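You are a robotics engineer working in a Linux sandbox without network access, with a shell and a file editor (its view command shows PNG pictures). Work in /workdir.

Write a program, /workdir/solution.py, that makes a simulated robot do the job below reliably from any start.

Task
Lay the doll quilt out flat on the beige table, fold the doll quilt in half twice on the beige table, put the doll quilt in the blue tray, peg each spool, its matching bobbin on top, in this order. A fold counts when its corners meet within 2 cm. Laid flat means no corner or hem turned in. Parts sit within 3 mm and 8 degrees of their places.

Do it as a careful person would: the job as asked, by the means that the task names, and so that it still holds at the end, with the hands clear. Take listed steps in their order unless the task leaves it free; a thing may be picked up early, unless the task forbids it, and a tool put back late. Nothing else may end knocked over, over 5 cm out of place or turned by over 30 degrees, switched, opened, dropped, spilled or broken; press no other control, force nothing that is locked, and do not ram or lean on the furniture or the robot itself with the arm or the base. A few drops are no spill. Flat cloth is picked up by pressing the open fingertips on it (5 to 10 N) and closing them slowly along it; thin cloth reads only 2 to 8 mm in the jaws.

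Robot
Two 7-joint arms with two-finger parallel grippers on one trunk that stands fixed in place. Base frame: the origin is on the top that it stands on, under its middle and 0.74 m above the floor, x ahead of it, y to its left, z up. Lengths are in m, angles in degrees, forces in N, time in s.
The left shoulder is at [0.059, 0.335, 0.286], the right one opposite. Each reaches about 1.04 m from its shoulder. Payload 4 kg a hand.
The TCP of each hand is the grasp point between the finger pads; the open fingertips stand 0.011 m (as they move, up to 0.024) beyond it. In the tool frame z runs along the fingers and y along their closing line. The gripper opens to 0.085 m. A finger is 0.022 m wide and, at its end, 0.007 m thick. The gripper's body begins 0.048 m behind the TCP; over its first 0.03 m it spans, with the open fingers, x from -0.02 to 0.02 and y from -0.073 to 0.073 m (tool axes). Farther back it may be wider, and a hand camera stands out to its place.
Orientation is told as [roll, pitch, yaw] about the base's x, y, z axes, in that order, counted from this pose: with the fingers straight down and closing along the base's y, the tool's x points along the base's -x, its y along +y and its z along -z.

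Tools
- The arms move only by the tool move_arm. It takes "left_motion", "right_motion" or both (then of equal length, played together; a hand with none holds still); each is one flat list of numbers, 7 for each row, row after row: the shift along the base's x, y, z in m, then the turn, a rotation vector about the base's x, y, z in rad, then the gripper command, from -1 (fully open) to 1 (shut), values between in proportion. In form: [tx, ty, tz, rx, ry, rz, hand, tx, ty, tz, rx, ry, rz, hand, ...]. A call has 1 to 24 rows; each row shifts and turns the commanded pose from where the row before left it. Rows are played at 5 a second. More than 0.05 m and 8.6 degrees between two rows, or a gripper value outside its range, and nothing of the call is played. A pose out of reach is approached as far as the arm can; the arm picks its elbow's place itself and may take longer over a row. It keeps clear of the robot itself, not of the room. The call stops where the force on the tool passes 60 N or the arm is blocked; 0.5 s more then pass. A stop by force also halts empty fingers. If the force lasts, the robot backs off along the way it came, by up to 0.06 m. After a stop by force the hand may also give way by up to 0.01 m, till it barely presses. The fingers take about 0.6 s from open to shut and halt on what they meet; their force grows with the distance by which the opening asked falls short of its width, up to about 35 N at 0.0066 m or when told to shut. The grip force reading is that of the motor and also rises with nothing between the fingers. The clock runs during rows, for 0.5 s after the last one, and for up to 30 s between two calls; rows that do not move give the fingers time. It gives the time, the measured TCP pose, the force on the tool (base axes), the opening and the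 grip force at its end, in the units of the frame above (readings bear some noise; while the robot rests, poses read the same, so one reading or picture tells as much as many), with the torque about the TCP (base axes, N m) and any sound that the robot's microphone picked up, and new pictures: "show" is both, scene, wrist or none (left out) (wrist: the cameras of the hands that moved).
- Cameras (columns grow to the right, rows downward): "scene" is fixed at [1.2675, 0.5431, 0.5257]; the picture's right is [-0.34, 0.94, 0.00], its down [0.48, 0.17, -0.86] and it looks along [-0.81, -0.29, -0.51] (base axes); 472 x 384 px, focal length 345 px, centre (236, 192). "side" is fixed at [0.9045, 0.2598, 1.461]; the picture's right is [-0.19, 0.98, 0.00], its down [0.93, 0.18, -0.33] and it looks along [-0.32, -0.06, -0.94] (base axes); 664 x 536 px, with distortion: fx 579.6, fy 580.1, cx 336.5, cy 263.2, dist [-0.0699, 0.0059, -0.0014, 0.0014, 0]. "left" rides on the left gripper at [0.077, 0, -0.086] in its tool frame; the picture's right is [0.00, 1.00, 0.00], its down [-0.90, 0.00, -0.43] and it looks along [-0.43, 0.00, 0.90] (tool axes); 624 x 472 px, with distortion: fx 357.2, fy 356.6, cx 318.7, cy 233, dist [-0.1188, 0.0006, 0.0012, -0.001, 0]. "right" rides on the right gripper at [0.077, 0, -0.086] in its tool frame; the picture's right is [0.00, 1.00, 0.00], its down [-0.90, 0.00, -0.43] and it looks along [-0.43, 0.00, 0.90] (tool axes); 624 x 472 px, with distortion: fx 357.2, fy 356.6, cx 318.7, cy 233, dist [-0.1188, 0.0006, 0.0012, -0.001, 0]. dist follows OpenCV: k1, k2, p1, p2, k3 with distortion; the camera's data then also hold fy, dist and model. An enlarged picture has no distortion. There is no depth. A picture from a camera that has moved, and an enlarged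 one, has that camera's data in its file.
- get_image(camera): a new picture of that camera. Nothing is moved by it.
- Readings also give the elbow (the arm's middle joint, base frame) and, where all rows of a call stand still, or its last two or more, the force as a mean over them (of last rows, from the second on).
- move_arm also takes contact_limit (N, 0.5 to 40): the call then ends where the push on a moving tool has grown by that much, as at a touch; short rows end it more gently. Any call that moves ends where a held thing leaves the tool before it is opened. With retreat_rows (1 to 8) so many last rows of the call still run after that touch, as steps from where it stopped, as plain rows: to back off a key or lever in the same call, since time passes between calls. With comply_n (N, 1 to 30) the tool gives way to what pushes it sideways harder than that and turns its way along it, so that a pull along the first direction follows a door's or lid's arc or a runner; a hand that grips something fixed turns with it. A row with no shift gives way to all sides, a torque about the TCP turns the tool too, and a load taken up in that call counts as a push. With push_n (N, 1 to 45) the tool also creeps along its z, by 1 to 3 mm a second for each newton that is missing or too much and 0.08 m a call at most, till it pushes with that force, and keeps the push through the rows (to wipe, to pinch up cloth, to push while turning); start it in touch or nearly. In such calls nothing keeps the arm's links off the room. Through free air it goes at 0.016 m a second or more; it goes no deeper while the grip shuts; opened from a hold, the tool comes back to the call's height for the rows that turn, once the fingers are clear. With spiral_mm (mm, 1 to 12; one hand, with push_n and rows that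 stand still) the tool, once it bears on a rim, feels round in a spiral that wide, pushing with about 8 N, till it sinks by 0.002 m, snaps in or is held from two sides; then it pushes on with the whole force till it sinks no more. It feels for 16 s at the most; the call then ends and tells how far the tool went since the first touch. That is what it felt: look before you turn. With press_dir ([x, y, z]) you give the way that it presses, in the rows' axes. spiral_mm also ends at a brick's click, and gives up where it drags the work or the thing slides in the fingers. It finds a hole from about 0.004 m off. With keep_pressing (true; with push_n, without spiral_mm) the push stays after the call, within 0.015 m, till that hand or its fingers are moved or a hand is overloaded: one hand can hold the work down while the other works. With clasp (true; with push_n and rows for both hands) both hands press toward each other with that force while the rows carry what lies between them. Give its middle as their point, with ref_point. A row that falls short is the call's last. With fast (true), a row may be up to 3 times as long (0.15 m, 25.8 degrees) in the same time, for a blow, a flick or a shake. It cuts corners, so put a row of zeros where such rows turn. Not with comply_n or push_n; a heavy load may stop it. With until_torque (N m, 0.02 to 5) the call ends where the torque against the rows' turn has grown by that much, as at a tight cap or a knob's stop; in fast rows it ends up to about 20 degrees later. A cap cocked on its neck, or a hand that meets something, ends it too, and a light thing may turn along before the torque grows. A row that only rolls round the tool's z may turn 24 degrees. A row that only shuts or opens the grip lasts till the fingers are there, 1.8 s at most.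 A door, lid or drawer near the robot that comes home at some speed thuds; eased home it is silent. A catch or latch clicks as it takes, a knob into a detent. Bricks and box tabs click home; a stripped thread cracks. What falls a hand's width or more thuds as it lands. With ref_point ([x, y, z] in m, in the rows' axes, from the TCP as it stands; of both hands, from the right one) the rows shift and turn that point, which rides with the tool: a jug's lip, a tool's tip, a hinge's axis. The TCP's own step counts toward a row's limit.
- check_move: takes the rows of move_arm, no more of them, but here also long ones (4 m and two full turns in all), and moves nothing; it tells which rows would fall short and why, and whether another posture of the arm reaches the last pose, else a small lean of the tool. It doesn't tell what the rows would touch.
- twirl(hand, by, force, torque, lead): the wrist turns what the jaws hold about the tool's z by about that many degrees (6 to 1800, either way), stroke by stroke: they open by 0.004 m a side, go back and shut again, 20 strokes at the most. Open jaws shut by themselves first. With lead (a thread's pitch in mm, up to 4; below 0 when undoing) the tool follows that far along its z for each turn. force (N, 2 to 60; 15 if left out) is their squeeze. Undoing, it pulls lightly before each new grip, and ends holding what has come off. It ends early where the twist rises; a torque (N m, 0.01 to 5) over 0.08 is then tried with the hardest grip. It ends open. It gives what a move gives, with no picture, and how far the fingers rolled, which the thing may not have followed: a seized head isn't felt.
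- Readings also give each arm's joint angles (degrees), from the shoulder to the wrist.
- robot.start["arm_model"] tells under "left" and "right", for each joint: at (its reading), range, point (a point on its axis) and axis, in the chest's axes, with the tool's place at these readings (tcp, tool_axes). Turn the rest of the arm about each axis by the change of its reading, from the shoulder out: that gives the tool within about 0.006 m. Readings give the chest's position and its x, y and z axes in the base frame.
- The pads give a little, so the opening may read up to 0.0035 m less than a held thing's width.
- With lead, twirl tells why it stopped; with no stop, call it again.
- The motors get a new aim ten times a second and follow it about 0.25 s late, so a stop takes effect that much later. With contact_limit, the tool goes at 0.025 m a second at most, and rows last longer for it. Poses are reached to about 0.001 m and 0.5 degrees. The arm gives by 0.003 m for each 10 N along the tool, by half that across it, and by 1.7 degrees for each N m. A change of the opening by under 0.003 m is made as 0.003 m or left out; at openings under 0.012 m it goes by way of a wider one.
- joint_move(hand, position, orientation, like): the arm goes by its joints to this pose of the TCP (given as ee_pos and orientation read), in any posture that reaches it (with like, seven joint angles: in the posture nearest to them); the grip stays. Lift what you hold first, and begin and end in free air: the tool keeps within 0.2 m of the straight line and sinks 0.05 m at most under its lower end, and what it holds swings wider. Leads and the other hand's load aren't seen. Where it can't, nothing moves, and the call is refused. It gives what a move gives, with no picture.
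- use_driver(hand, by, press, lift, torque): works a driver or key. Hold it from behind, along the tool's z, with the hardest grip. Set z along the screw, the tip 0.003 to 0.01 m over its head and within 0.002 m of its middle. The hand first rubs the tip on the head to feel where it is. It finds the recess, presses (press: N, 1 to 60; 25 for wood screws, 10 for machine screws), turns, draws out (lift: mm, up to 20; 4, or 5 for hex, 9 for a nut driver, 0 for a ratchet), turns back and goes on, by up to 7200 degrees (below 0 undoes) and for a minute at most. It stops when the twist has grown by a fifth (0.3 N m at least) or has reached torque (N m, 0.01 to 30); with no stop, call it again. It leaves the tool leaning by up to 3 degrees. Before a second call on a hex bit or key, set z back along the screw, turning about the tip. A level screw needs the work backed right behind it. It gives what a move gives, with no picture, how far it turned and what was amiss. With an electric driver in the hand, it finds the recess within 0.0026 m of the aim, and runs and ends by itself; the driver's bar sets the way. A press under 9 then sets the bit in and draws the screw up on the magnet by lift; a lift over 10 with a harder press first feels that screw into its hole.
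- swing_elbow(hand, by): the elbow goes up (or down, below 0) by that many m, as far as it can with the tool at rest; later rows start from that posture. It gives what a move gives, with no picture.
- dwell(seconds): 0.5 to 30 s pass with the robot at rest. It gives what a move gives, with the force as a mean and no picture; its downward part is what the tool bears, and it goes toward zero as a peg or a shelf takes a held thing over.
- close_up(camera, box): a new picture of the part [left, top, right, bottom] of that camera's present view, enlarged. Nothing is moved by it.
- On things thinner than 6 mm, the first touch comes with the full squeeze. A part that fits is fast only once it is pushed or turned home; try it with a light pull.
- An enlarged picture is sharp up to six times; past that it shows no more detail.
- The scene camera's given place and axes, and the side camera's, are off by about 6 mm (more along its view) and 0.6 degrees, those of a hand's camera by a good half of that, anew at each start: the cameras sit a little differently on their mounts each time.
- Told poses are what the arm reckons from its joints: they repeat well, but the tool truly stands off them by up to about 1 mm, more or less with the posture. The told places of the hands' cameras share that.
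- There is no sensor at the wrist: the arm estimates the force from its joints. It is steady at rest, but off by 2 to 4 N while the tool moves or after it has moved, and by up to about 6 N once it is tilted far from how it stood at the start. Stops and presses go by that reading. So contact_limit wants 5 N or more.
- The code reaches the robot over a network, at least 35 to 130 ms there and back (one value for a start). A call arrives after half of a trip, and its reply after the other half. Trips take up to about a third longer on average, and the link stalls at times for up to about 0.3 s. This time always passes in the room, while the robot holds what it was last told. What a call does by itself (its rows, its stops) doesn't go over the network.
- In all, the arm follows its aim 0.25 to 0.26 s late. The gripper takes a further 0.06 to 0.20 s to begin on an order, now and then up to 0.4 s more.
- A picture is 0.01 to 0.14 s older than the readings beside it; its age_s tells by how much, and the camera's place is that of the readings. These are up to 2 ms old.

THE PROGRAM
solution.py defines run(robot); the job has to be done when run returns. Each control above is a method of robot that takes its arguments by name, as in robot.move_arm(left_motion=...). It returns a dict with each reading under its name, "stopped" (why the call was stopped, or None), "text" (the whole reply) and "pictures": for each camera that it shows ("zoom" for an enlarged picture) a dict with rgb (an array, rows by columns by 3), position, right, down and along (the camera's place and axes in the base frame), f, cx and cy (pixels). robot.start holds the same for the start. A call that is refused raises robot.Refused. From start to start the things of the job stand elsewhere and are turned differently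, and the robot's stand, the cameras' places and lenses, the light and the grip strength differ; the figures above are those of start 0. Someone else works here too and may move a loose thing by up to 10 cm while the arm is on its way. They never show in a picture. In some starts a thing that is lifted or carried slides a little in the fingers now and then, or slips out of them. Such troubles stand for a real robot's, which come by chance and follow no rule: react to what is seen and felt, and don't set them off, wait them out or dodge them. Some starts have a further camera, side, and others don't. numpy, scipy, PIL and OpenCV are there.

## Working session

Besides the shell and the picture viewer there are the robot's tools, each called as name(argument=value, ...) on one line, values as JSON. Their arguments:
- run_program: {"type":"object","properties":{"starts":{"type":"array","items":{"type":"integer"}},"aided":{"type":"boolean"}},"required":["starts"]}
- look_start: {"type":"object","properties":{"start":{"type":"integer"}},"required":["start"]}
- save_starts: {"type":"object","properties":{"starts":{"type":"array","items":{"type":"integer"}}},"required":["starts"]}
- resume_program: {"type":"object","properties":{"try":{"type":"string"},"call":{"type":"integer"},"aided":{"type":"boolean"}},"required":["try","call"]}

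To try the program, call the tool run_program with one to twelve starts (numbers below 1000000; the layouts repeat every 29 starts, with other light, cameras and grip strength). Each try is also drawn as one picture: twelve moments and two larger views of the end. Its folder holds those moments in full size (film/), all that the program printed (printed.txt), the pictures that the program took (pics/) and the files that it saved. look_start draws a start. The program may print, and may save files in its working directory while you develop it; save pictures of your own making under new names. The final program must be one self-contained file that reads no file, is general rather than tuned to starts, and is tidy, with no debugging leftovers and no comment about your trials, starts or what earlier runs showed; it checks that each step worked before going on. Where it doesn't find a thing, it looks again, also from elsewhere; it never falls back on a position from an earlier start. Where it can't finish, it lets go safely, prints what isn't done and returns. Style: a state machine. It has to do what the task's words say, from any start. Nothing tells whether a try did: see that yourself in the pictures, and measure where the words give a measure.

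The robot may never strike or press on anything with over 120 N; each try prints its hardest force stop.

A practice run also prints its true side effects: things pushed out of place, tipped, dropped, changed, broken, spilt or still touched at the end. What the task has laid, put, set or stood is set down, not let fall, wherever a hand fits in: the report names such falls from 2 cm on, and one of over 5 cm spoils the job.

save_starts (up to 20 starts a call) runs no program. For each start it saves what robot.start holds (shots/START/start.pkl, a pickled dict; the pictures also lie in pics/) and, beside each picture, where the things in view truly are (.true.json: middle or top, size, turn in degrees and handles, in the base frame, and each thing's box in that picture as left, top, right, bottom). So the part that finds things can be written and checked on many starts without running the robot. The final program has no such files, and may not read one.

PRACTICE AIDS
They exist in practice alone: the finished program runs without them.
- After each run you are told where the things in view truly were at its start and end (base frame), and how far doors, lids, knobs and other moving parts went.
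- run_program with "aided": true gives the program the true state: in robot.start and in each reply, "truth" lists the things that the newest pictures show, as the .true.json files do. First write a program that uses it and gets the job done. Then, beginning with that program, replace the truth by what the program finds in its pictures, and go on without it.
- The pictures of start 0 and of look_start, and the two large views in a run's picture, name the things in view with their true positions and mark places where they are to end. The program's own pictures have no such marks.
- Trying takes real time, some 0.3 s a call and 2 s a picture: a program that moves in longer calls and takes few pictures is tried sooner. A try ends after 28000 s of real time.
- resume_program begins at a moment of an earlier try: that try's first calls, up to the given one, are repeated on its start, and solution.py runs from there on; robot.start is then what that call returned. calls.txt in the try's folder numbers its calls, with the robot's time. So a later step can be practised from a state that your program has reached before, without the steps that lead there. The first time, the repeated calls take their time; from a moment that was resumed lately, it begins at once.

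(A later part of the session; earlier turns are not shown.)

View /tmp/m.png

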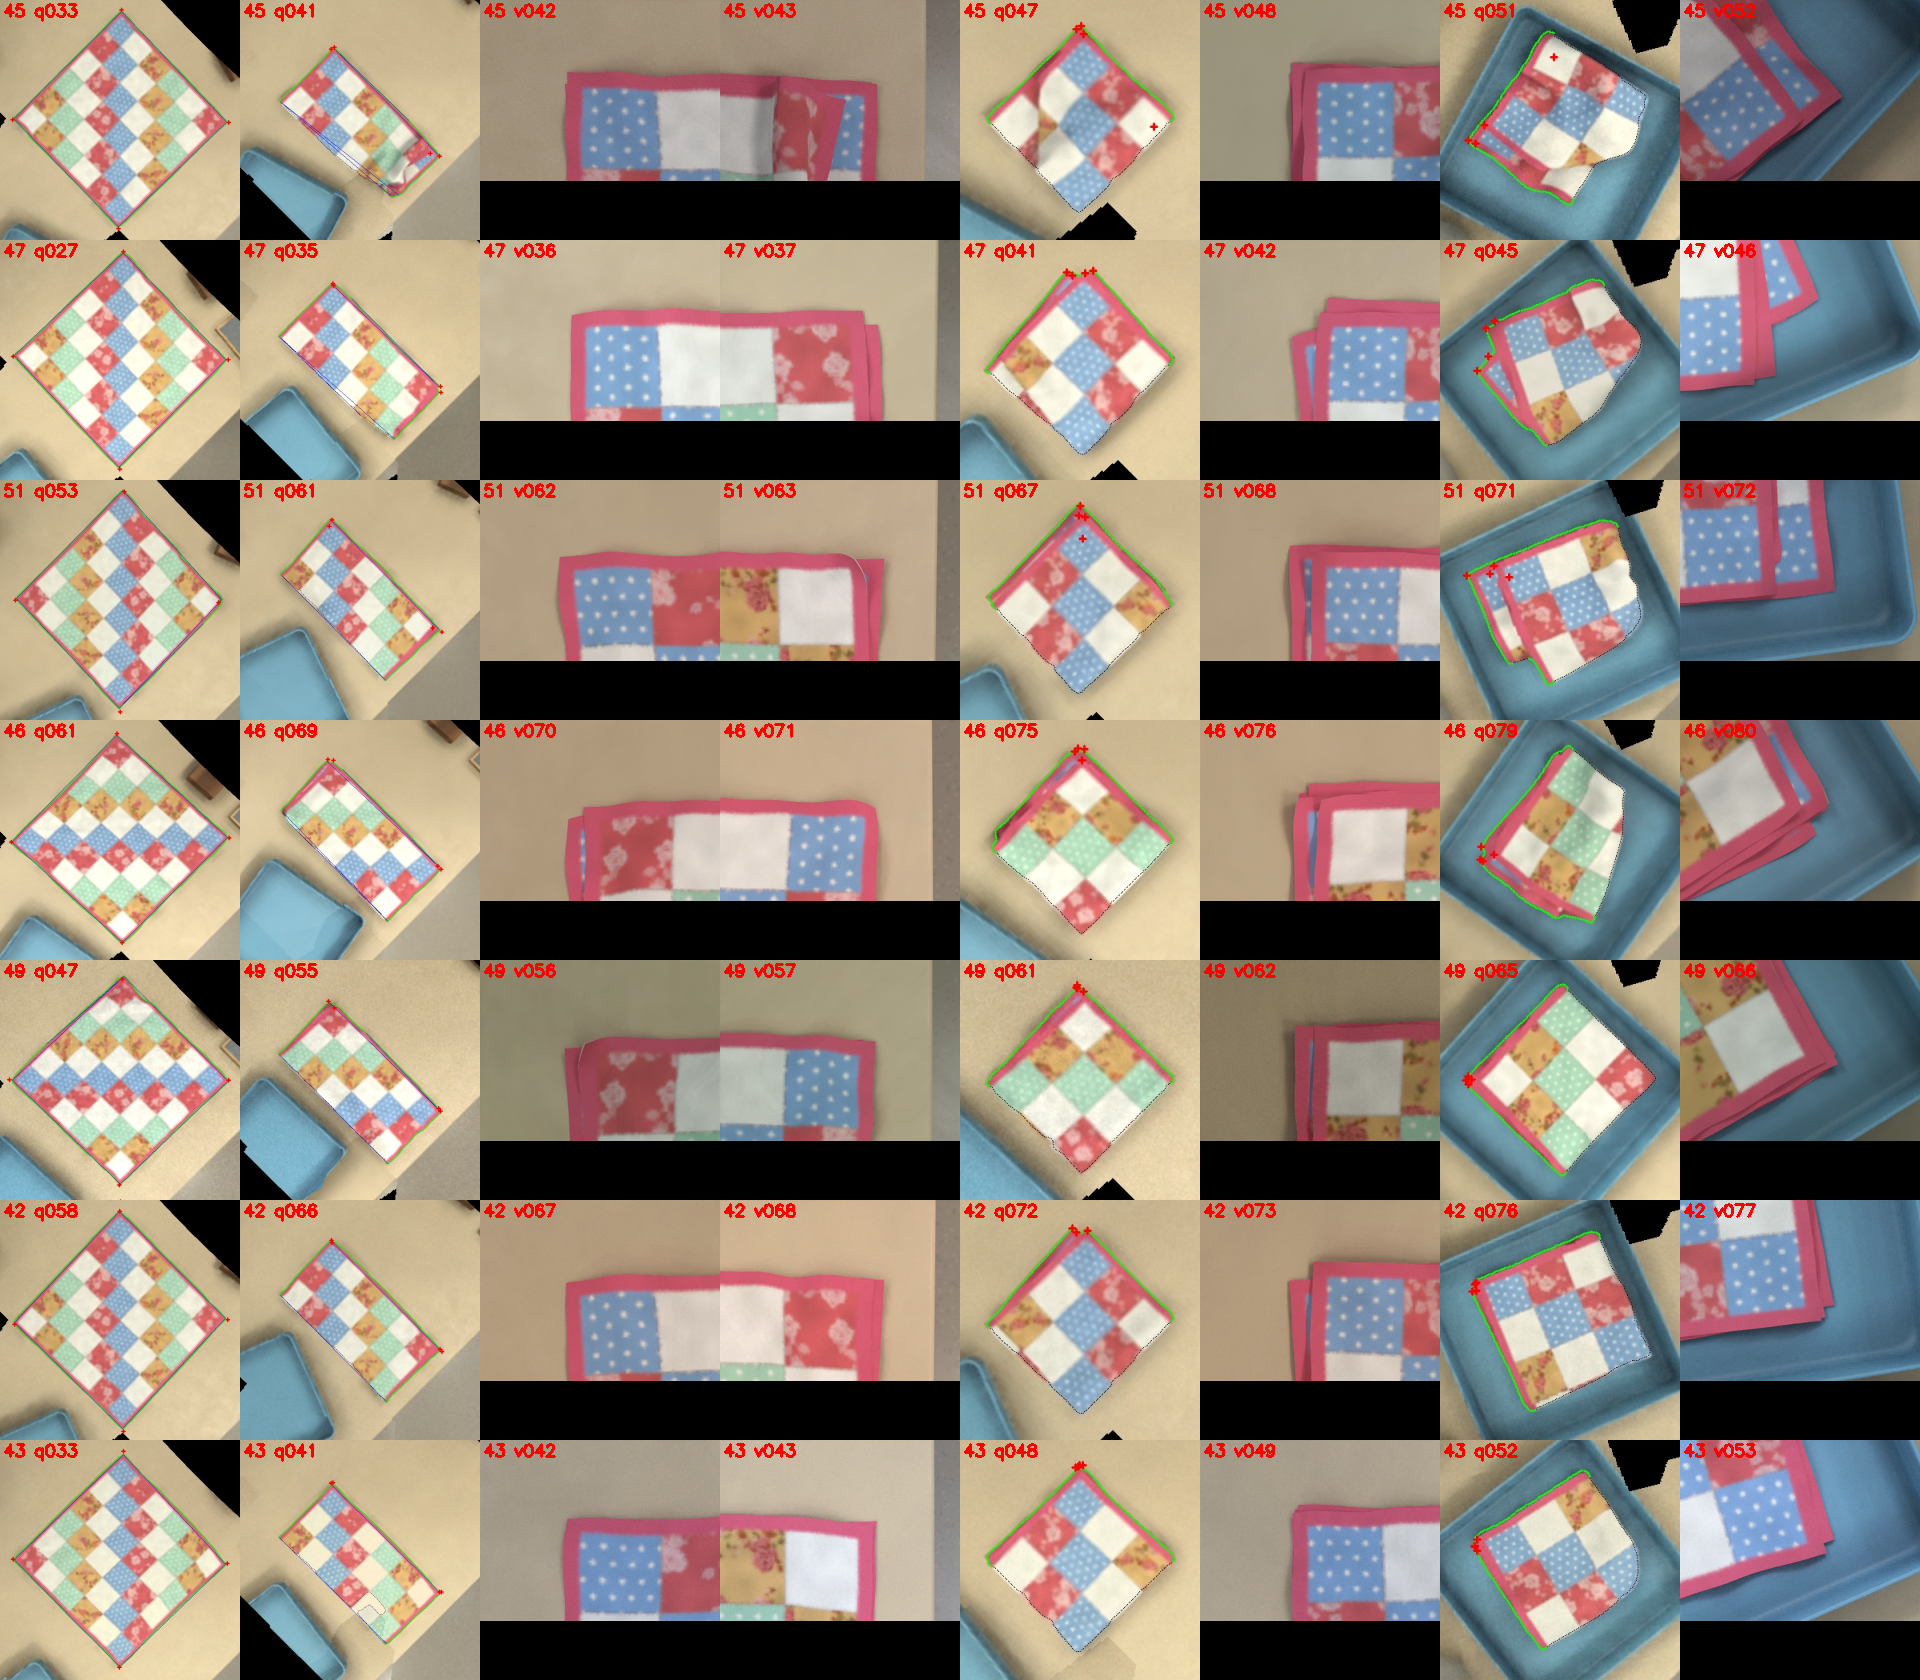

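```bash
cd /workdir; wc -l src/*.py; cat src/a_core.py
```

```text
  305 src/a_core.py
  224 src/b_vision.py
  172 src/c_things.py
  171 src/d_quilt.py
   72 src/e_scene.py
  488 src/f_cloth.py
  286 src/g_parts.py
  228 src/h_job.py
 1946 total
"""Lay out the doll quilt, fold it twice, put it in the tray, then peg the spools and bobbins.

Lengths are in metres and angles in degrees, in the robot's base frame. A hand's pose is its
TCP, a yaw, and a tilt: the level vector along which the fingers lean off straight down. The
hand's camera sits on the side opposite to the yaw's direction.
"""
from contextlib import suppress
from dataclasses import dataclass
from enum import Enum
from itertools import product, takewhile

import cv2
import numpy as np
from scipy import ndimage
from scipy.spatial import cKDTree
from scipy.spatial.transform import Rotation

HANDS = ("left", "right")
SHOULDER = {"left": np.array([0.06, 0.33, 0.286]), "right": np.array([0.06, -0.33, 0.286])}
PARKING = {"left": np.array([0.46, 0.53, 0.25]), "right": np.array([0.46, -0.36, 0.25])}
ROOM_BEHIND = {"left": 0.025, "right": 0.1}
UPPER_ARM, FOREARM, WRIST_TO_TCP = 0.421, 0.314, 0.309
FULL_GAP = 0.085
CAMERA_IN_TOOL = np.array([0.077, 0.0, -0.086])
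CAMERA_PITCH = 25.5
FINGER_OUTLINE = np.array([[0.0081, 0.050, 0.011], [0.0081, 0.043, 0.011],
                           [-0.0115, 0.043, 0.011], [-0.0115, 0.043, -0.015]])

# The table that carries the robot: U runs along it, V across it away from its front edge.
TABLE_YAW = 45.0
U = np.array([np.cos(np.radians(TABLE_YAW)), np.sin(np.radians(TABLE_YAW))])
V = np.array([-U[1], U[0]])
TABLE_U, TABLE_V = (-0.53, 0.89), (-0.464, 0.336)
FRONT_EDGE = -0.476
WALL_ROOM = 0.13
TABLE_RGB = np.array([198.0, 180.0, 143.0])


class Mishap(Exception):
    """A step went wrong; the hands let go and the step is tried afresh."""


# ---------------------------------------------------------------------------- geometry

def norm(v):
    return float(np.linalg.norm(v))


def unit(v):
    return np.asarray(v, float) / max(norm(v), 1e-9)


def heading(v):
    return float(np.degrees(np.arctan2(v[1], v[0])))


def along(angle):
    return np.array([np.cos(np.radians(angle)), np.sin(np.radians(angle))])


def across(v):
    return np.array([-v[1], v[0]])


def wrap(angle):
    return (angle + 180.0) % 360.0 - 180.0


def at(xy, z):
    return np.array([xy[0], xy[1], z], float)


def on_table(points, margin=0.0):
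    u, v = points[..., :2] @ U, points[..., :2] @ V
    return ((u > TABLE_U[0] + margin) & (u < TABLE_U[1] - margin)
            & (v > TABLE_V[0] + margin) & (v < TABLE_V[1] - margin))


@dataclass
class Rect:
    centre: np.ndarray
    angle: float
    size: tuple

    @property
    def axes(self):
        return np.array([along(self.angle), along(self.angle + 90)])

    def distance(self, points):
        """Distance of points from the outline, below zero inside."""
        over = abs((points[..., :2] - self.centre) @ self.axes.T) - np.array(self.size) / 2
        return np.linalg.norm(np.maximum(over, 0), axis=-1) + np.minimum(over.max(-1), 0)

    def grid(self, step):
        a, b = (np.linspace(-s / 2, s / 2, int(s / step) + 2) for s in self.size)
        return self.centre + np.stack(np.meshgrid(a, b), -1).reshape(-1, 2) @ self.axes

    def rim(self, step):
        points = self.grid(step)
        return points[self.distance(points) > -step / 4]


# ---------------------------------------------------------------------------- arms

def tool_axes(yaw, tilt=(0.0, 0.0)):
    lean = Rotation.from_rotvec(np.radians([tilt[1], -tilt[0], 0.0]))
    return (lean * Rotation.from_euler("z", yaw, degrees=True)).as_matrix() @ np.diag([-1.0, 1.0, -1.0])


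def attitude(axes):
    """The yaw and tilt that give these tool axes."""
    tilt = unit(axes[:2, 2]) * np.degrees(np.arccos(np.clip(-axes[2, 2], -1, 1)))
    return heading((tool_axes(0.0) @ tool_axes(0.0, tilt).T @ axes)[:, 1]) - 90, tilt


def leaning(yaw, lean):
    """The tilt that turns the hand about its closing line, bringing the camera over the tips."""
    return -lean * along(yaw)


def easy_yaw(hand, xy):
    """The yaw that leaves the last joint in the middle of its range."""
    return heading(np.asarray(xy)[:2] - SHOULDER[hand][:2]) + 180.0


def in_reach(hand, p, yaw, tilt):
    """Whether the arm takes this pose with its elbow up, room left in its joints, and clear of the wall."""
    fingers = tool_axes(yaw, tilt)[:, 2]
    wrist = p - WRIST_TO_TCP * fingers - SHOULDER[hand]
    far, out = norm(wrist), norm(wrist[:2])
    if not 0.27 < far < 0.712 or out < 0.2 or abs(wrap(yaw - easy_yaw(hand, p))) > 163:
        return False
    if max(p[:2] @ V, (SHOULDER[hand] + wrist)[:2] @ V) > TABLE_V[1] - WALL_ROOM:
        return False
    slope = np.arctan2(wrist[2], out) - np.arccos((far**2 + FOREARM**2 - UPPER_ARM**2) / (2 * far * FOREARM))
    forearm = at(unit(wrist[:2]) * np.cos(slope), np.sin(slope))
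    elbow_out = out - FOREARM * np.cos(slope)
    return bool(forearm @ fingers > np.cos(np.radians(106)) and elbow_out > -ROOM_BEHIND[hand])


def reaching_tilt(hand, p):
    """The least lean, away from the shoulder or toward it, that brings p within reach."""
    yaw = easy_yaw(hand, p)
    for lean in sorted(range(-30, 60), key=abs):
        if in_reach(hand, p, yaw, leaning(yaw, lean)):
            return leaning(yaw, lean)
    return leaning(yaw, 45.0)


def tip_reach(gap):
    """How far the fingertips stand beyond the TCP."""
    return float(np.interp(gap, [0.0, 0.04, 0.06, 0.08, FULL_GAP], [0.0245, 0.024, 0.0205, 0.014, 0.011]))


def hand_boxes(gap):
    """The hand as boxes (middle, half size) in the tool frame; the fingers come first."""
    tip, half = tip_reach(gap), gap / 2
    boxes = []
    for side in (-1, 1):
        boxes += [((0, side * (half + 0.004), tip - 0.007), (0.011, 0.004, 0.007)),
                  ((0, side * (half + 0.008), tip - 0.026), (0.011, 0.008, 0.012)),
                  ((0, side * (half + 0.012), tip - 0.050), (0.018, 0.020, 0.012))]
    boxes += [((0, 0, -0.066), (0.02, 0.052 + half / 2, 0.018)),
              ((0, 0, -0.19), (0.045, 0.05, 0.11)),
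              ((0.072, 0, -0.105), (0.028, 0.045, 0.022))]
    return np.array(boxes, float)


def clearance(p, axes, gap, points):
    """The least distance between the hand in this pose and any of the points."""
    if not len(points):
        return 1.0
    boxes = hand_boxes(gap)
    over = abs(((points - p) @ axes)[:, None] - boxes[:, 0]) - boxes[:, 1]
    return float((np.linalg.norm(np.maximum(over, 0), axis=-1) + np.minimum(over.max(-1), 0)).min())


def grip_command(gap):
    return float(np.clip(1 - 2 * gap / FULL_GAP, -1, 1))


class Arms:
    """Moves the two hands through way points and keeps their latest readings."""

    def __init__(self, robot):
        self.robot = robot
        self.read = robot.start
        self.grip = {h: grip_command(self.gap(h)) for h in HANDS}

    def pos(self, hand):
        return np.array(self.read[hand + "_ee_pos"], float)

    def axes(self, hand):
        turn = Rotation.from_euler("xyz", self.read[hand + "_orientation"], degrees=True)
        return turn.as_matrix() @ tool_axes(0.0)

    def gap(self, hand):
        return self.read[hand + "_finger_gap"]

    def joints(self, hand):
        return self.read[hand + "_joint angles"]

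    def pose(self, hand):
        """[x, y, z, yaw, tilt x, tilt y], the yaw counted as the last joint is wound."""
        p, (yaw, tilt) = self.pos(hand), attitude(self.axes(hand))
        wound = easy_yaw(hand, p) + self.joints(hand)[6] * (-1 if hand == "left" else 1)
        return np.array([*p, wound + wrap(yaw - wound), *tilt])

    def play(self, rows, may_stop=False, **options):
        """Plays rows for one hand or both; tells whether they were cut short."""
        for first in range(0, len(next(iter(rows.values()))), 24):
            part = {h: np.array(r[first:first + 24], float) for h, r in rows.items()}
            self.read = self.robot.move_arm(**{h + "_motion": r.ravel().tolist() for h, r in part.items()}, **options)
            self.grip.update({h: r[-1, 6] for h, r in part.items()})
            if self.read["stopped"]:
                if may_stop or "contact_limit" in options:
                    return True
                raise Mishap(self.read["stopped"])
        return False

    def move(self, ways, step=0.045, **options):
        """Takes hands through way points: dicts with any of p, yaw, tilt and gap.

        What a way point leaves out stays as it is; the tilt "reach" is the least that serves.
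        """
        if "left" in ways:
            self.mind_wall()
        now = {h: self.pose(h) for h in ways}
        axes = {h: self.axes(h) for h in ways}
        grip = dict(self.grip)
        rows = {h: [] for h in ways}
        for leg in zip(*ways.values()):
            change, count = {}, 1
            for hand, way in zip(ways, leg):
                p = np.array(way.get("p", now[hand][:3]), float)
                middle = easy_yaw(hand, p)
                yaw = middle + wrap(way["yaw"] - middle) if "yaw" in way else now[hand][3]
                tilt = way.get("tilt", now[hand][4:])
                tilt = reaching_tilt(hand, p) if isinstance(tilt, str) else tilt
                change[hand] = np.array([*p, yaw, *tilt]) - now[hand]
                if "gap" in way:
                    grip[hand] = grip_command(way["gap"])
                count = max(count, int(np.ceil(norm(change[hand][:3]) / step - 1e-6)),
                            int(np.ceil(norm(change[hand][3:]) / 7.7)))
            for hand in ways:
                for _ in range(count):
                    now[hand] = now[hand] + change[hand] / count
                    turned = tool_axes(now[hand][3], now[hand][4:])
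                    turn = Rotation.from_matrix(turned @ axes[hand].T).as_rotvec()
                    rows[hand].append([*change[hand][:3] / count, *turn, grip[hand]])
                    axes[hand] = turned
        stopped = self.play(rows, **options)
        for hand in ways:
            if not stopped and not options.get("may_stop") and norm(self.pos(hand) - now[hand][:3]) > 0.02:
                log('   SHORT', hand, self.pos(hand), now[hand].round(3), self.joints(hand), self.read['text'][:400])  #DBG
                raise Mishap("the %s hand falls short" % hand)
        return stopped

    def go(self, hand, *ways, **options):
        return self.move({hand: ways}, **options)

    def travel(self, hand, p, yaw, tilt, height=0.15, **way):
        """Goes to a pose by rising first, swinging round the shoulder no lower than height, then sinking."""
        start, ways = self.pose(hand), []
        if norm(start[:2] - p[:2]) > 0.02 and start[2] < height - 0.01:
            start[2] = height
            ways.append(dict(p=start[:3]))
        middle = easy_yaw(hand, p)
        end = np.array([*p[:2], max(p[2], height), middle + wrap(yaw - middle), *tilt])
        radii = [norm(q[:2] - SHOULDER[hand][:2]) for q in (start, end)]
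        for t in np.linspace(0, 1, 2 + int(abs(middle - easy_yaw(hand, start)) / 20))[1:]:
            q = start + t * (end - start)
            q[:2] = SHOULDER[hand][:2] + unit(q[:2] - SHOULDER[hand][:2]) * np.interp(t, [0, 1], radii)
            ways.append(dict(p=q[:3], yaw=q[3], tilt=q[4:], **way))
        if p[2] < height:
            ways.append(dict(p=p))
        self.go(hand, *ways)

    def park(self, hand):
        """Takes a hand out of the other one's way and out of its pictures."""
        p = PARKING[hand]
        if norm(self.pos(hand) - p) > 0.08:
            self.travel(hand, p, TABLE_YAW + 180, (0.0, 0.0), gap=FULL_GAP)
        self.straighten(hand)

    def straighten(self, hand):
        """Brings the elbow back up over the line from shoulder to hand where it has strayed. For free air only."""
        joints, p = self.joints(hand), self.pos(hand)
        if abs(joints[2]) > 40:
            swing = heading(p - SHOULDER[hand]) * (-1 if hand == "left" else 1)
            with suppress(self.robot.Refused):
                self.read = self.robot.joint_move(hand=hand, position=p.tolist(), orientation=self.read[hand + "_orientation"],
                                                  like=[swing, 20, 0, joints[3], 0, 60, joints[6]])
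            log('straighten', hand, joints, self.joints(hand), (self.pos(hand) - p).round(4))  #DBG

    def mind_wall(self):
        """Swings the left elbow up, the hand at rest, where it has strayed toward the wall."""
        if self.joints("left")[2] < -30 and np.array(self.read["left_elbow"][:2]) @ V > TABLE_V[1] - 1.5 * WALL_ROOM:
            before = self.joints("left"), self.pos("left"), self.read["left_elbow"]  #DBG
            with suppress(self.robot.Refused):
                self.read = self.robot.swing_elbow(hand="left", by=0.2)
            log('SWING', before[0], self.joints("left"), (self.pos("left") - before[1]).round(4), before[2], self.read["left_elbow"])  #DBG

    def set_gap(self, hands, gap):
        self.move({h: [dict(gap=gap)] * 3 for h in hands})
```

```bash
cd /workdir; cat src/b_vision.py src/d_quilt.py
```

```text
# ---------------------------------------------------------------------------- cameras

def sample(image, xy):
    """Reads an image between its pixels, at an array of (column, row) pairs."""
    flat = np.asarray(xy, np.float32).reshape(-1, 2)
    padded = np.resize(flat, (1 + len(flat) // 1024, 1024, 2))
    values = cv2.remap(image, padded, None, cv2.INTER_LINEAR, borderMode=cv2.BORDER_REPLICATE)
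    return values.reshape(-1, *image.shape[2:])[:len(flat)].reshape(np.shape(xy)[:-1] + image.shape[2:])


def hsv(rgb):
    """Hue in degrees, saturation, and brightness as a share of the table's."""
    h, s, v = cv2.cvtColor(np.asarray(rgb, np.float32).reshape(-1, 1, 3), cv2.COLOR_RGB2HSV).T
    return tuple(c.reshape(np.shape(rgb)[:-1]) for c in (h, s, v / TABLE_RGB[0]))


def chroma(rgb):
    return rgb / np.maximum(rgb.sum(-1, keepdims=True), 1.0)


def disc(radius):
    return cv2.getStructuringElement(cv2.MORPH_ELLIPSE, (2 * int(radius) + 1,) * 2)


def morph(mask, operation, radius):
    return cv2.morphologyEx(mask.astype(np.uint8), operation, disc(max(radius, 1))) > 0


@dataclass
class Plan:
    """A picture redrawn as seen from straight above, true to scale at one height."""
    points: np.ndarray
    rgb: np.ndarray
    seen: np.ndarray
    step: float

    def xy(self, pixels):
        return self.points[0, 0, :2] + np.asarray(pixels, float) * self.step

    def pixel(self, xy):
        return (np.asarray(xy)[..., :2] - self.points[0, 0, :2]) / self.step


class View:
    """A hand camera's picture, with its colours balanced on the table's."""

    def __init__(self, picture, tcp, tool, gap, mount, cast):
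        self.picture, self.tcp, self.tool, self.gap, self.mount = picture, tcp, tool, gap, mount
        self.axes = np.array([picture[k] for k in ("right", "down", "along")], float)
        self.focal = np.array([picture["f"], picture.get("fy", picture["f"])])
        self.middle = np.array([picture["cx"], picture["cy"]])
        self.rgb = picture["rgb"].astype(np.float32)
        self.cast = self.table_colour(cast)
        self.rgb *= (TABLE_RGB / self.cast).astype(np.float32)

    @property
    def origin(self):
        return np.array(self.picture["position"]) + self.tool @ self.mount

    def bearings(self, points):
        local = (points - self.origin) @ self.axes.T
        return local[..., :2] / np.maximum(local[..., 2:], 1e-3)

    def pixels(self, points):
        n = np.clip(self.bearings(points), -1.3, 1.3)
        k1, k2, p1, p2, k3 = self.picture.get("dist", [0.0] * 5)
        x, y, r2 = n[..., 0], n[..., 1], (n**2).sum(-1)
        radial = 1 + r2 * (k1 + r2 * (k2 + r2 * k3))
        bent = np.stack([x * radial + 2 * p1 * x * y + p2 * (r2 + 2 * x * x),
                         y * radial + 2 * p2 * x * y + p1 * (r2 + 2 * y * y)], -1)
        return bent * self.focal + self.middle

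    def colours(self, points):
        return sample(self.rgb, self.pixels(points))

    def sees(self, points):
        """Which points lie in the picture and aren't behind the camera's own fingers."""
        corners = np.array(np.meshgrid([-1, 1], [-1, 1], [-1, 1])).reshape(3, -1).T
        hidden = np.zeros((600, 600), np.uint8)
        for middle, half in hand_boxes(self.gap)[:7]:
            outline = self.bearings(self.tcp + (middle + corners * (half + 0.0015)) @ self.tool.T)
            cv2.fillConvexPoly(hidden, cv2.convexHull((outline * 200 + 300).astype(np.int32)), 255)
        n, px = self.bearings(points), self.pixels(points)
        inside = ((px > 1) & (px < np.array(self.rgb.shape[1::-1]) - 2) & (abs(n) < 1.2)).all(-1)
        return inside & (sample(hidden, np.clip(n, -1.4, 1.4) * 200 + 300) == 0)

    def table_colour(self, cast):
        """The table's colour in this picture; cast is what it was in the camera's last one."""
        ground = self.grid(self.origin[:2], 1.2 * self.origin[2], 0.0, self.origin[2] / 40)
        colours = self.colours(ground[self.sees(ground) & on_table(ground, 0.01)])
        if cast is None:
            cast = np.median(colours, 0)
        for tolerance in (0.03, 0.015):
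            alike = colours[np.linalg.norm(chroma(colours) - chroma(cast), axis=-1) < tolerance]
            if len(alike) > 150:
                cast = np.median(alike, 0)
        return cast

    @staticmethod
    def grid(centre, half, z, step):
        ticks = np.arange(-half, half + step / 2, step)
        x, y = np.meshgrid(centre[0] + ticks, centre[1] + ticks)
        return np.stack([x, y, np.full_like(x, z)], -1)

    def plan(self, centre, half, z, step):
        points = self.grid(centre, half, z, step)
        return Plan(points, self.colours(points), self.sees(points), step)

    def overview(self, z):
        """A coarse plan of about all that the picture shows."""
        return self.plan(self.slide(self.origin + self.axes[2], z), 0.85 * self.origin[2], z, 0.002)

    def slide(self, point, z):
        """Where the line of sight through a point meets another height."""
        ray = point - self.origin
        return self.origin + ray * (z - self.origin[2]) / ray[2]


def fit_mount(view):
    """How far the camera sits from its told place, found from the outline of the open fingers."""
    edge, outward = [], []
    for side in (-1, 1):
        corners = view.tcp + (FINGER_OUTLINE * [1, side, 1]) @ view.tool.T
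        for a, b in zip(corners, corners[1:]):
            edge += [a + (b - a) * t for t in np.linspace(0.2, 0.8, 10)]
            outward += [side * across(unit(view.pixels(b) - view.pixels(a)))] * 10
    edge, outward = np.array(edge), np.array(outward)
    light = cv2.GaussianBlur(view.rgb.max(2), (0, 0), 0.8)

    def contrast(shifts_mm, width):
        pixels = view.pixels(edge - (0.001 * shifts_mm @ view.tool.T)[..., None, :])
        step = sample(light, pixels + outward * width) - sample(light, pixels - outward * width)
        return np.sqrt(np.maximum(step, 0) + 5).mean(-1)

    shifts = np.array(np.meshgrid(*[np.arange(-14, 14.1, 0.7)] * 3)).reshape(3, -1).T
    best = shifts[contrast(shifts, 1.5).argmax()]
    fine = best + shifts[abs(shifts).max(1) < 7.1] / 6
    return view.mount + 0.001 * fine[contrast(fine, 0.7).argmax()]


def triangulate(sightings):
    """The point nearest to the lines of sight (view, point), and by how much they miss it."""
    flats = [np.eye(3) - np.outer(*[unit(p - view.origin)] * 2) for view, p in sightings]
    point = np.linalg.solve(sum(flats), sum(f @ p for f, (_, p) in zip(flats, sightings)))
    return point, max(norm(f @ (point - p)) for f, (_, p) in zip(flats, sightings))


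def fit_rect(plan, mask, size, least):
    """The rectangle of this size that best covers the mask.

    None if the mask fills under least of it, or if much of it lies outside the picture.
    """
    if (mask & plan.seen).sum() * plan.step**2 < least * size[0] * size[1]:
        return None
    reach = int(np.hypot(*size) / 2 / plan.step) + 4
    solid = cv2.blur((mask & plan.seen).astype(np.float32), (reach, reach), borderType=cv2.BORDER_CONSTANT)
    window = tuple(slice(max(i - 2 * reach, 0), i + 2 * reach) for i in np.unravel_index(solid.argmax(), solid.shape))
    plan, mask = Plan(plan.points[window], plan.rgb[window], plan.seen[window], plan.step), mask[window]
    weight = np.where(plan.seen, np.where(mask, 1.0, -0.5), 0.0).astype(np.float32)
    offsets = View.grid((0, 0), reach * plan.step, 0, plan.step)

    def best_at(angle):
        depth = Rect(np.zeros(2), angle, size).distance(offsets) / plan.step
        kernel = (1.5 * np.clip(0.5 - depth, 0, 1) - 0.5 * np.clip(3.5 - depth, 0, 1)).astype(np.float32)
        fit = cv2.filter2D(weight, -1, kernel, borderType=cv2.BORDER_CONSTANT)
        _, score, _, pixel = cv2.minMaxLoc(fit)
        return score, angle, pixel

    _, angle, _ = max(map(best_at, range(0, 180, 6)))
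    _, angle, pixel = max(map(best_at, np.arange(angle - 4, angle + 5)))
    rect = Rect(plan.xy(pixel), float(angle), size)
    seen = plan.seen & (rect.distance(plan.points) < 0)
    cells = size[0] * size[1] / plan.step**2
    return rect if (mask & seen).sum() > least * cells and seen.sum() > 0.85 * cells else None


class Eyes:
    """Takes pictures with the hand cameras; the first few of each also calibrate it."""

    def __init__(self, arms):
        self.arms = arms
        self.mounts = {h: [] for h in HANDS}
        self.cast = {}
        self.last = self.last_hand = None

    def look(self, hand):
        picture = self.arms.robot.get_image(camera=hand)["pictures"][hand]
        view = View(picture, self.arms.pos(hand), self.arms.axes(hand), self.arms.gap(hand),
                    np.zeros(3), self.cast.get(hand))
        self.cast[hand] = view.cast
        if len(self.mounts[hand]) < 5 and view.gap > FULL_GAP - 0.001:
            self.mounts[hand].append(fit_mount(view))
            log('mount', hand, self.mounts[hand][-1].round(4))  #DBG
        if self.mounts[hand]:
            view.mount = np.median(self.mounts[hand], 0)
        keep(view, hand)  #DBG
        self.last, self.last_hand = view, hand
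        return view

    def enlarge(self, point, half):
        """An enlarged part of the last picture, so far round a point."""
        view = self.last
        middle, reach = view.pixels(point), half * view.focal[0] / norm(point - view.origin)
        box = np.clip([middle - reach, middle + reach], 0, view.rgb.shape[1::-1]).astype(int)
        picture = self.arms.robot.close_up(camera=self.last_hand, box=box.ravel().tolist())["pictures"]["zoom"]
        view = View(picture, view.tcp, view.tool, view.gap, view.mount, view.cast)
        keep(view, 'zoom')  #DBG
        return view

    def look_down(self, hand, xy, height, yaw=None):
        """Takes a picture of a spot, with open fingers, from as nearly straight above as the arm can."""
        for yaw in [yaw] * (yaw is not None) + [easy_yaw(hand, xy)]:
            for slant in sorted(range(-20, 31, 2), key=abs):
                tilt = leaning(yaw, CAMERA_PITCH + slant)
                camera = at(xy + height * np.tan(np.radians(slant)) * along(yaw), height)
                p = camera - tool_axes(yaw, tilt) @ CAMERA_IN_TOOL
                if in_reach(hand, p, yaw, tilt):
                    self.arms.travel(hand, p, yaw, tilt, height=min(p[2], 0.15), gap=FULL_GAP)
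                    if p[2] > 0.2:
                        self.arms.straighten(hand)
                    return self.look(hand)
        raise Mishap("the camera can't be brought over the spot")


# ---------------------------------------------------------------------------- the quilt's shape

QUILT_SIDE, QUILT_TOP = 0.335, 0.003
OUTLINE_STEP = 0.002
CORNER_GAP = 0.011
PATCH_HUE_GAP = 6.0


@dataclass
class Edge:
    """A nearly straight stretch of the outline, running counterclockwise, and the share of it that is hem."""
    points: np.ndarray
    hem: float

    @property
    def length(self):
        return norm(self.points[-1] - self.points[0])

    @property
    def inward(self):
        return across(unit(self.points[-1] - self.points[0]))

    @property
    def depths(self):
        """How far inside the straight line between its ends each of its points lies."""
        return (self.points - self.points[0]) @ self.inward

    def spots(self, first, last):
        """Its points so far from its first end and so far from its last."""
        walked = (self.points - self.points[0]) @ -across(self.inward)
        return [self.points[abs(walked - distance).argmin()] for distance in (first, self.length - last)]


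class Quilt:
    """The quilt as seen from above: its outline, which parts of that are hem, and its long edges."""

    def __init__(self, plan, mask, binding):
        self.plan, self.mask, self.binding = plan, mask, binding
        self.area = mask.sum() * plan.step**2
        self.share = self.area / QUILT_SIDE**2
        self.centre = plan.points[mask][:, :2].mean(0)
        contours, _ = cv2.findContours(mask.astype(np.uint8), cv2.RETR_EXTERNAL, cv2.CHAIN_APPROX_NONE)
        rim = ndimage.gaussian_filter1d(plan.xy(max(contours, key=len)[::-1, 0]), 1.5, axis=0, mode="wrap")
        walked = np.r_[0, np.cumsum(np.linalg.norm(np.diff(rim, axis=0), axis=1))]
        self.outline = np.stack([np.interp(np.arange(0, walked[-1], OUTLINE_STEP), walked, c) for c in rim.T], 1)
        ahead, behind = (self.direction(*span) for span in ((0, 8), (-8, 0)))
        self.turn = np.degrees(np.angle(ahead / behind))
        inward = self.direction(-3, 3) * 1j
        self.inward = np.c_[inward.real, inward.imag]
        self.hidden = self.outline[~self.probe(plan.seen, -0.007)]
        bound = np.sum([self.probe(binding, depth) for depth in np.arange(0.001, 0.0075, 0.001)], 0) > 1
        self.is_hem = ndimage.median_filter(bound & self.probe(plan.seen, -0.007), 7, mode="wrap")
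        self.edges = self.straight_edges()

    def direction(self, start, end):
        """The outline's direction between two offsets from each of its points, as complex numbers."""
        chord = (np.roll(self.outline, -end, 0) - np.roll(self.outline, -start, 0)) @ [1, 1j] + 1e-9
        return chord / abs(chord)

    def probe(self, mask, depth):
        return sample(mask.astype(np.float32), self.plan.pixel(self.outline + depth * self.inward)) > 0.5

    def inward_at(self, index):
        """The direction from a point of the outline toward the bulk of the cloth near it."""
        near = self.plan.points[self.mask][:, :2] - self.outline[index]
        return unit(near[np.linalg.norm(near, axis=1) < 0.045].mean(0))

    def covers(self, xy):
        return sample(self.mask.astype(np.float32), self.plan.pixel(xy)) > 0.5

    def straight_edges(self):
        """The long edges that run between the bends of its convex hull."""
        count = len(self.outline)
        hull = cv2.approxPolyDP(cv2.convexHull(self.outline.astype(np.float32)), 0.006, True)[:, 0]
        bends = np.sort(cKDTree(self.outline).query(hull)[1])
        runs = [np.arange(first, first + (last - first) % count + 1) % count
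                for step in (1, 2, 3) for first, last in zip(bends, np.roll(bends, -step))]
        edges = [Edge(self.outline[run], self.is_hem[run].mean()) for run in runs]
        return [edge for edge in edges if edge.length > 0.22 and edge.depths.min() > -0.018]

    @property
    def box(self):
        """The least rectangle round it, its first axis the one nearer to the table's length."""
        middle, size, angle = cv2.minAreaRect(self.outline.astype(np.float32) * 1000)
        turns = int(np.round((TABLE_YAW - angle) / 90))
        return Rect(np.array(middle) / 1000, angle + 90 * turns, tuple(np.roll(size, turns) / 1000))

    @property
    def corners(self):
        """Where its sides, drawn on straight, meet near each corner of its box; counterclockwise."""
        box, corners = self.box, []
        for signs in np.array([[1, 1], [-1, 1], [-1, -1], [1, -1]]):
            inset = np.array(box.size) / 2 - signs * ((self.outline - box.centre) @ box.axes.T)
            sides = [inset[(inset[:, k] < 0.03) & (abs(inset[:, 1 - k] - 0.06) < 0.022), k] for k in (0, 1)]
            inset = [np.median(side) if len(side) else 0.03 for side in sides]
            corners.append(box.centre + signs * (np.array(box.size) / 2 - inset) @ box.axes)
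        return np.array(corners)

    @property
    def corner_gaps(self):
        """By how much the cloth falls short of each corner."""
        return np.where(self.covers(self.corners), 0.0, cKDTree(self.outline).query(self.corners)[0])

    def lies_out(self, slack):
        """Whether all four hems show, with their corners, and are at most so much short of their full length."""
        sides = np.linalg.norm(self.corners - np.roll(self.corners, 1, 0), axis=1)
        return bool(sides.min() > QUILT_SIDE - slack and self.share > 1 - 3.5 * slack and self.is_hem.mean() > 0.98 - 3.5 * slack
                    and self.corner_gaps.max() < CORNER_GAP)

    @property
    def flat(self):
        return self.lies_out(0.013)

    def folded(self, times, slack=0.0):
        """Whether it is a full rectangle of the size that so many even folds leave."""
        long, short = sorted(self.box.size, reverse=True)
        half = QUILT_SIDE / 2
        longest, shortest = (QUILT_SIDE + 0.014, half + 0.009) if times == 1 else (half + 0.018, half + 0.009)
        slack += PAR.get('slack', 0.0)  #DBG
        return bool(longest - 0.03 - slack < long < longest + slack and half - 0.014 - slack < short < shortest + slack
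                    and self.area > (0.88 - 4 * slack) * long * short)

    def drift(self, view, xy, slid=(0.0, 0.0)):
        """How far the cloth round xy lies from where this plan has it once it is slid so far, by a closer view.

        None if the view doesn't show the same cloth there.
        """
        close = view.plan(xy + slid, 0.05, QUILT_TOP, 0.001)
        before = sample(self.plan.rgb, self.plan.pixel(View.grid(xy, 0.064, QUILT_TOP, 0.001)))
        before, now = (cv2.GaussianBlur(chroma(rgb), (0, 0), 1.5) for rgb in (before, close.rgb))
        seen = morph(close.seen, cv2.MORPH_ERODE, 3)
        misfit = cv2.matchTemplate(before, now, cv2.TM_SQDIFF, mask=seen.astype(np.uint8)) / max(seen.sum(), 1)
        misfit = cv2.resize(misfit, None, fx=5, fy=5, interpolation=cv2.INTER_CUBIC)
        least, _, pixel, _ = cv2.minMaxLoc(misfit)
        drift = ((misfit.shape[0] - 1) / 2 - np.array(pixel)) * 0.0002
        log('drift', drift.round(4), round(least / now[seen].var(0).sum(), 2))  #DBG
        return drift if least < 0.45 * now[seen].var(0).sum() and abs(drift).max() < 0.013 else None

    def still_at(self, view, xy):
        """Whether a closer view has cloth and bare table round xy about where this plan has."""
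        close = view.plan(xy, 0.05, QUILT_TOP, 0.002)
        return (cloth_like(close.rgb) == self.covers(close.points))[close.seen].mean() > 0.6


def cloth_like(rgb):
    return np.linalg.norm(chroma(rgb) - chroma(TABLE_RGB), axis=-1) > 0.03


def find_quilt(views, near, scene):
    """The quilt in a plan pieced together from these views, or None."""
    points = View.grid(near, 0.4, QUILT_TOP, 0.001)
    plan = Plan(points, np.zeros(points.shape, np.float32), np.zeros(points.shape[:2], bool), 0.001)
    other = np.zeros_like(plan.seen)
    for view in views:
        new = view.sees(points) & ~plan.seen
        rgb = view.colours(points)
        plan.rgb[new] = rgb[new]
        plan.seen |= new
        other[new] = scene.shows_things(view, points[new], cv2.GaussianBlur(rgb, (0, 0), 1.5)[new])
    rgb = cv2.GaussianBlur(plan.rgb, (0, 0), 1.0)
    h, s, _ = hsv(rgb)
    usable = morph(plan.seen, cv2.MORPH_ERODE, 2) & on_table(points, 0.004) & ~other
    binding = (abs(wrap(h + 13)) < 9.5) & (s > 0.38) & usable
    cloth = ndimage.binary_fill_holes(morph(cloth_like(rgb) & usable, cv2.MORPH_CLOSE, 2))
    labels, count = ndimage.label(morph(cloth, cv2.MORPH_OPEN, 2))
    votes = np.bincount(labels[binding], minlength=count + 2)[1:]
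    if votes.max() < 150:
        return None
    return Quilt(plan, morph(labels == 1 + votes.argmax(), cv2.MORPH_ERODE, 2), binding)
```

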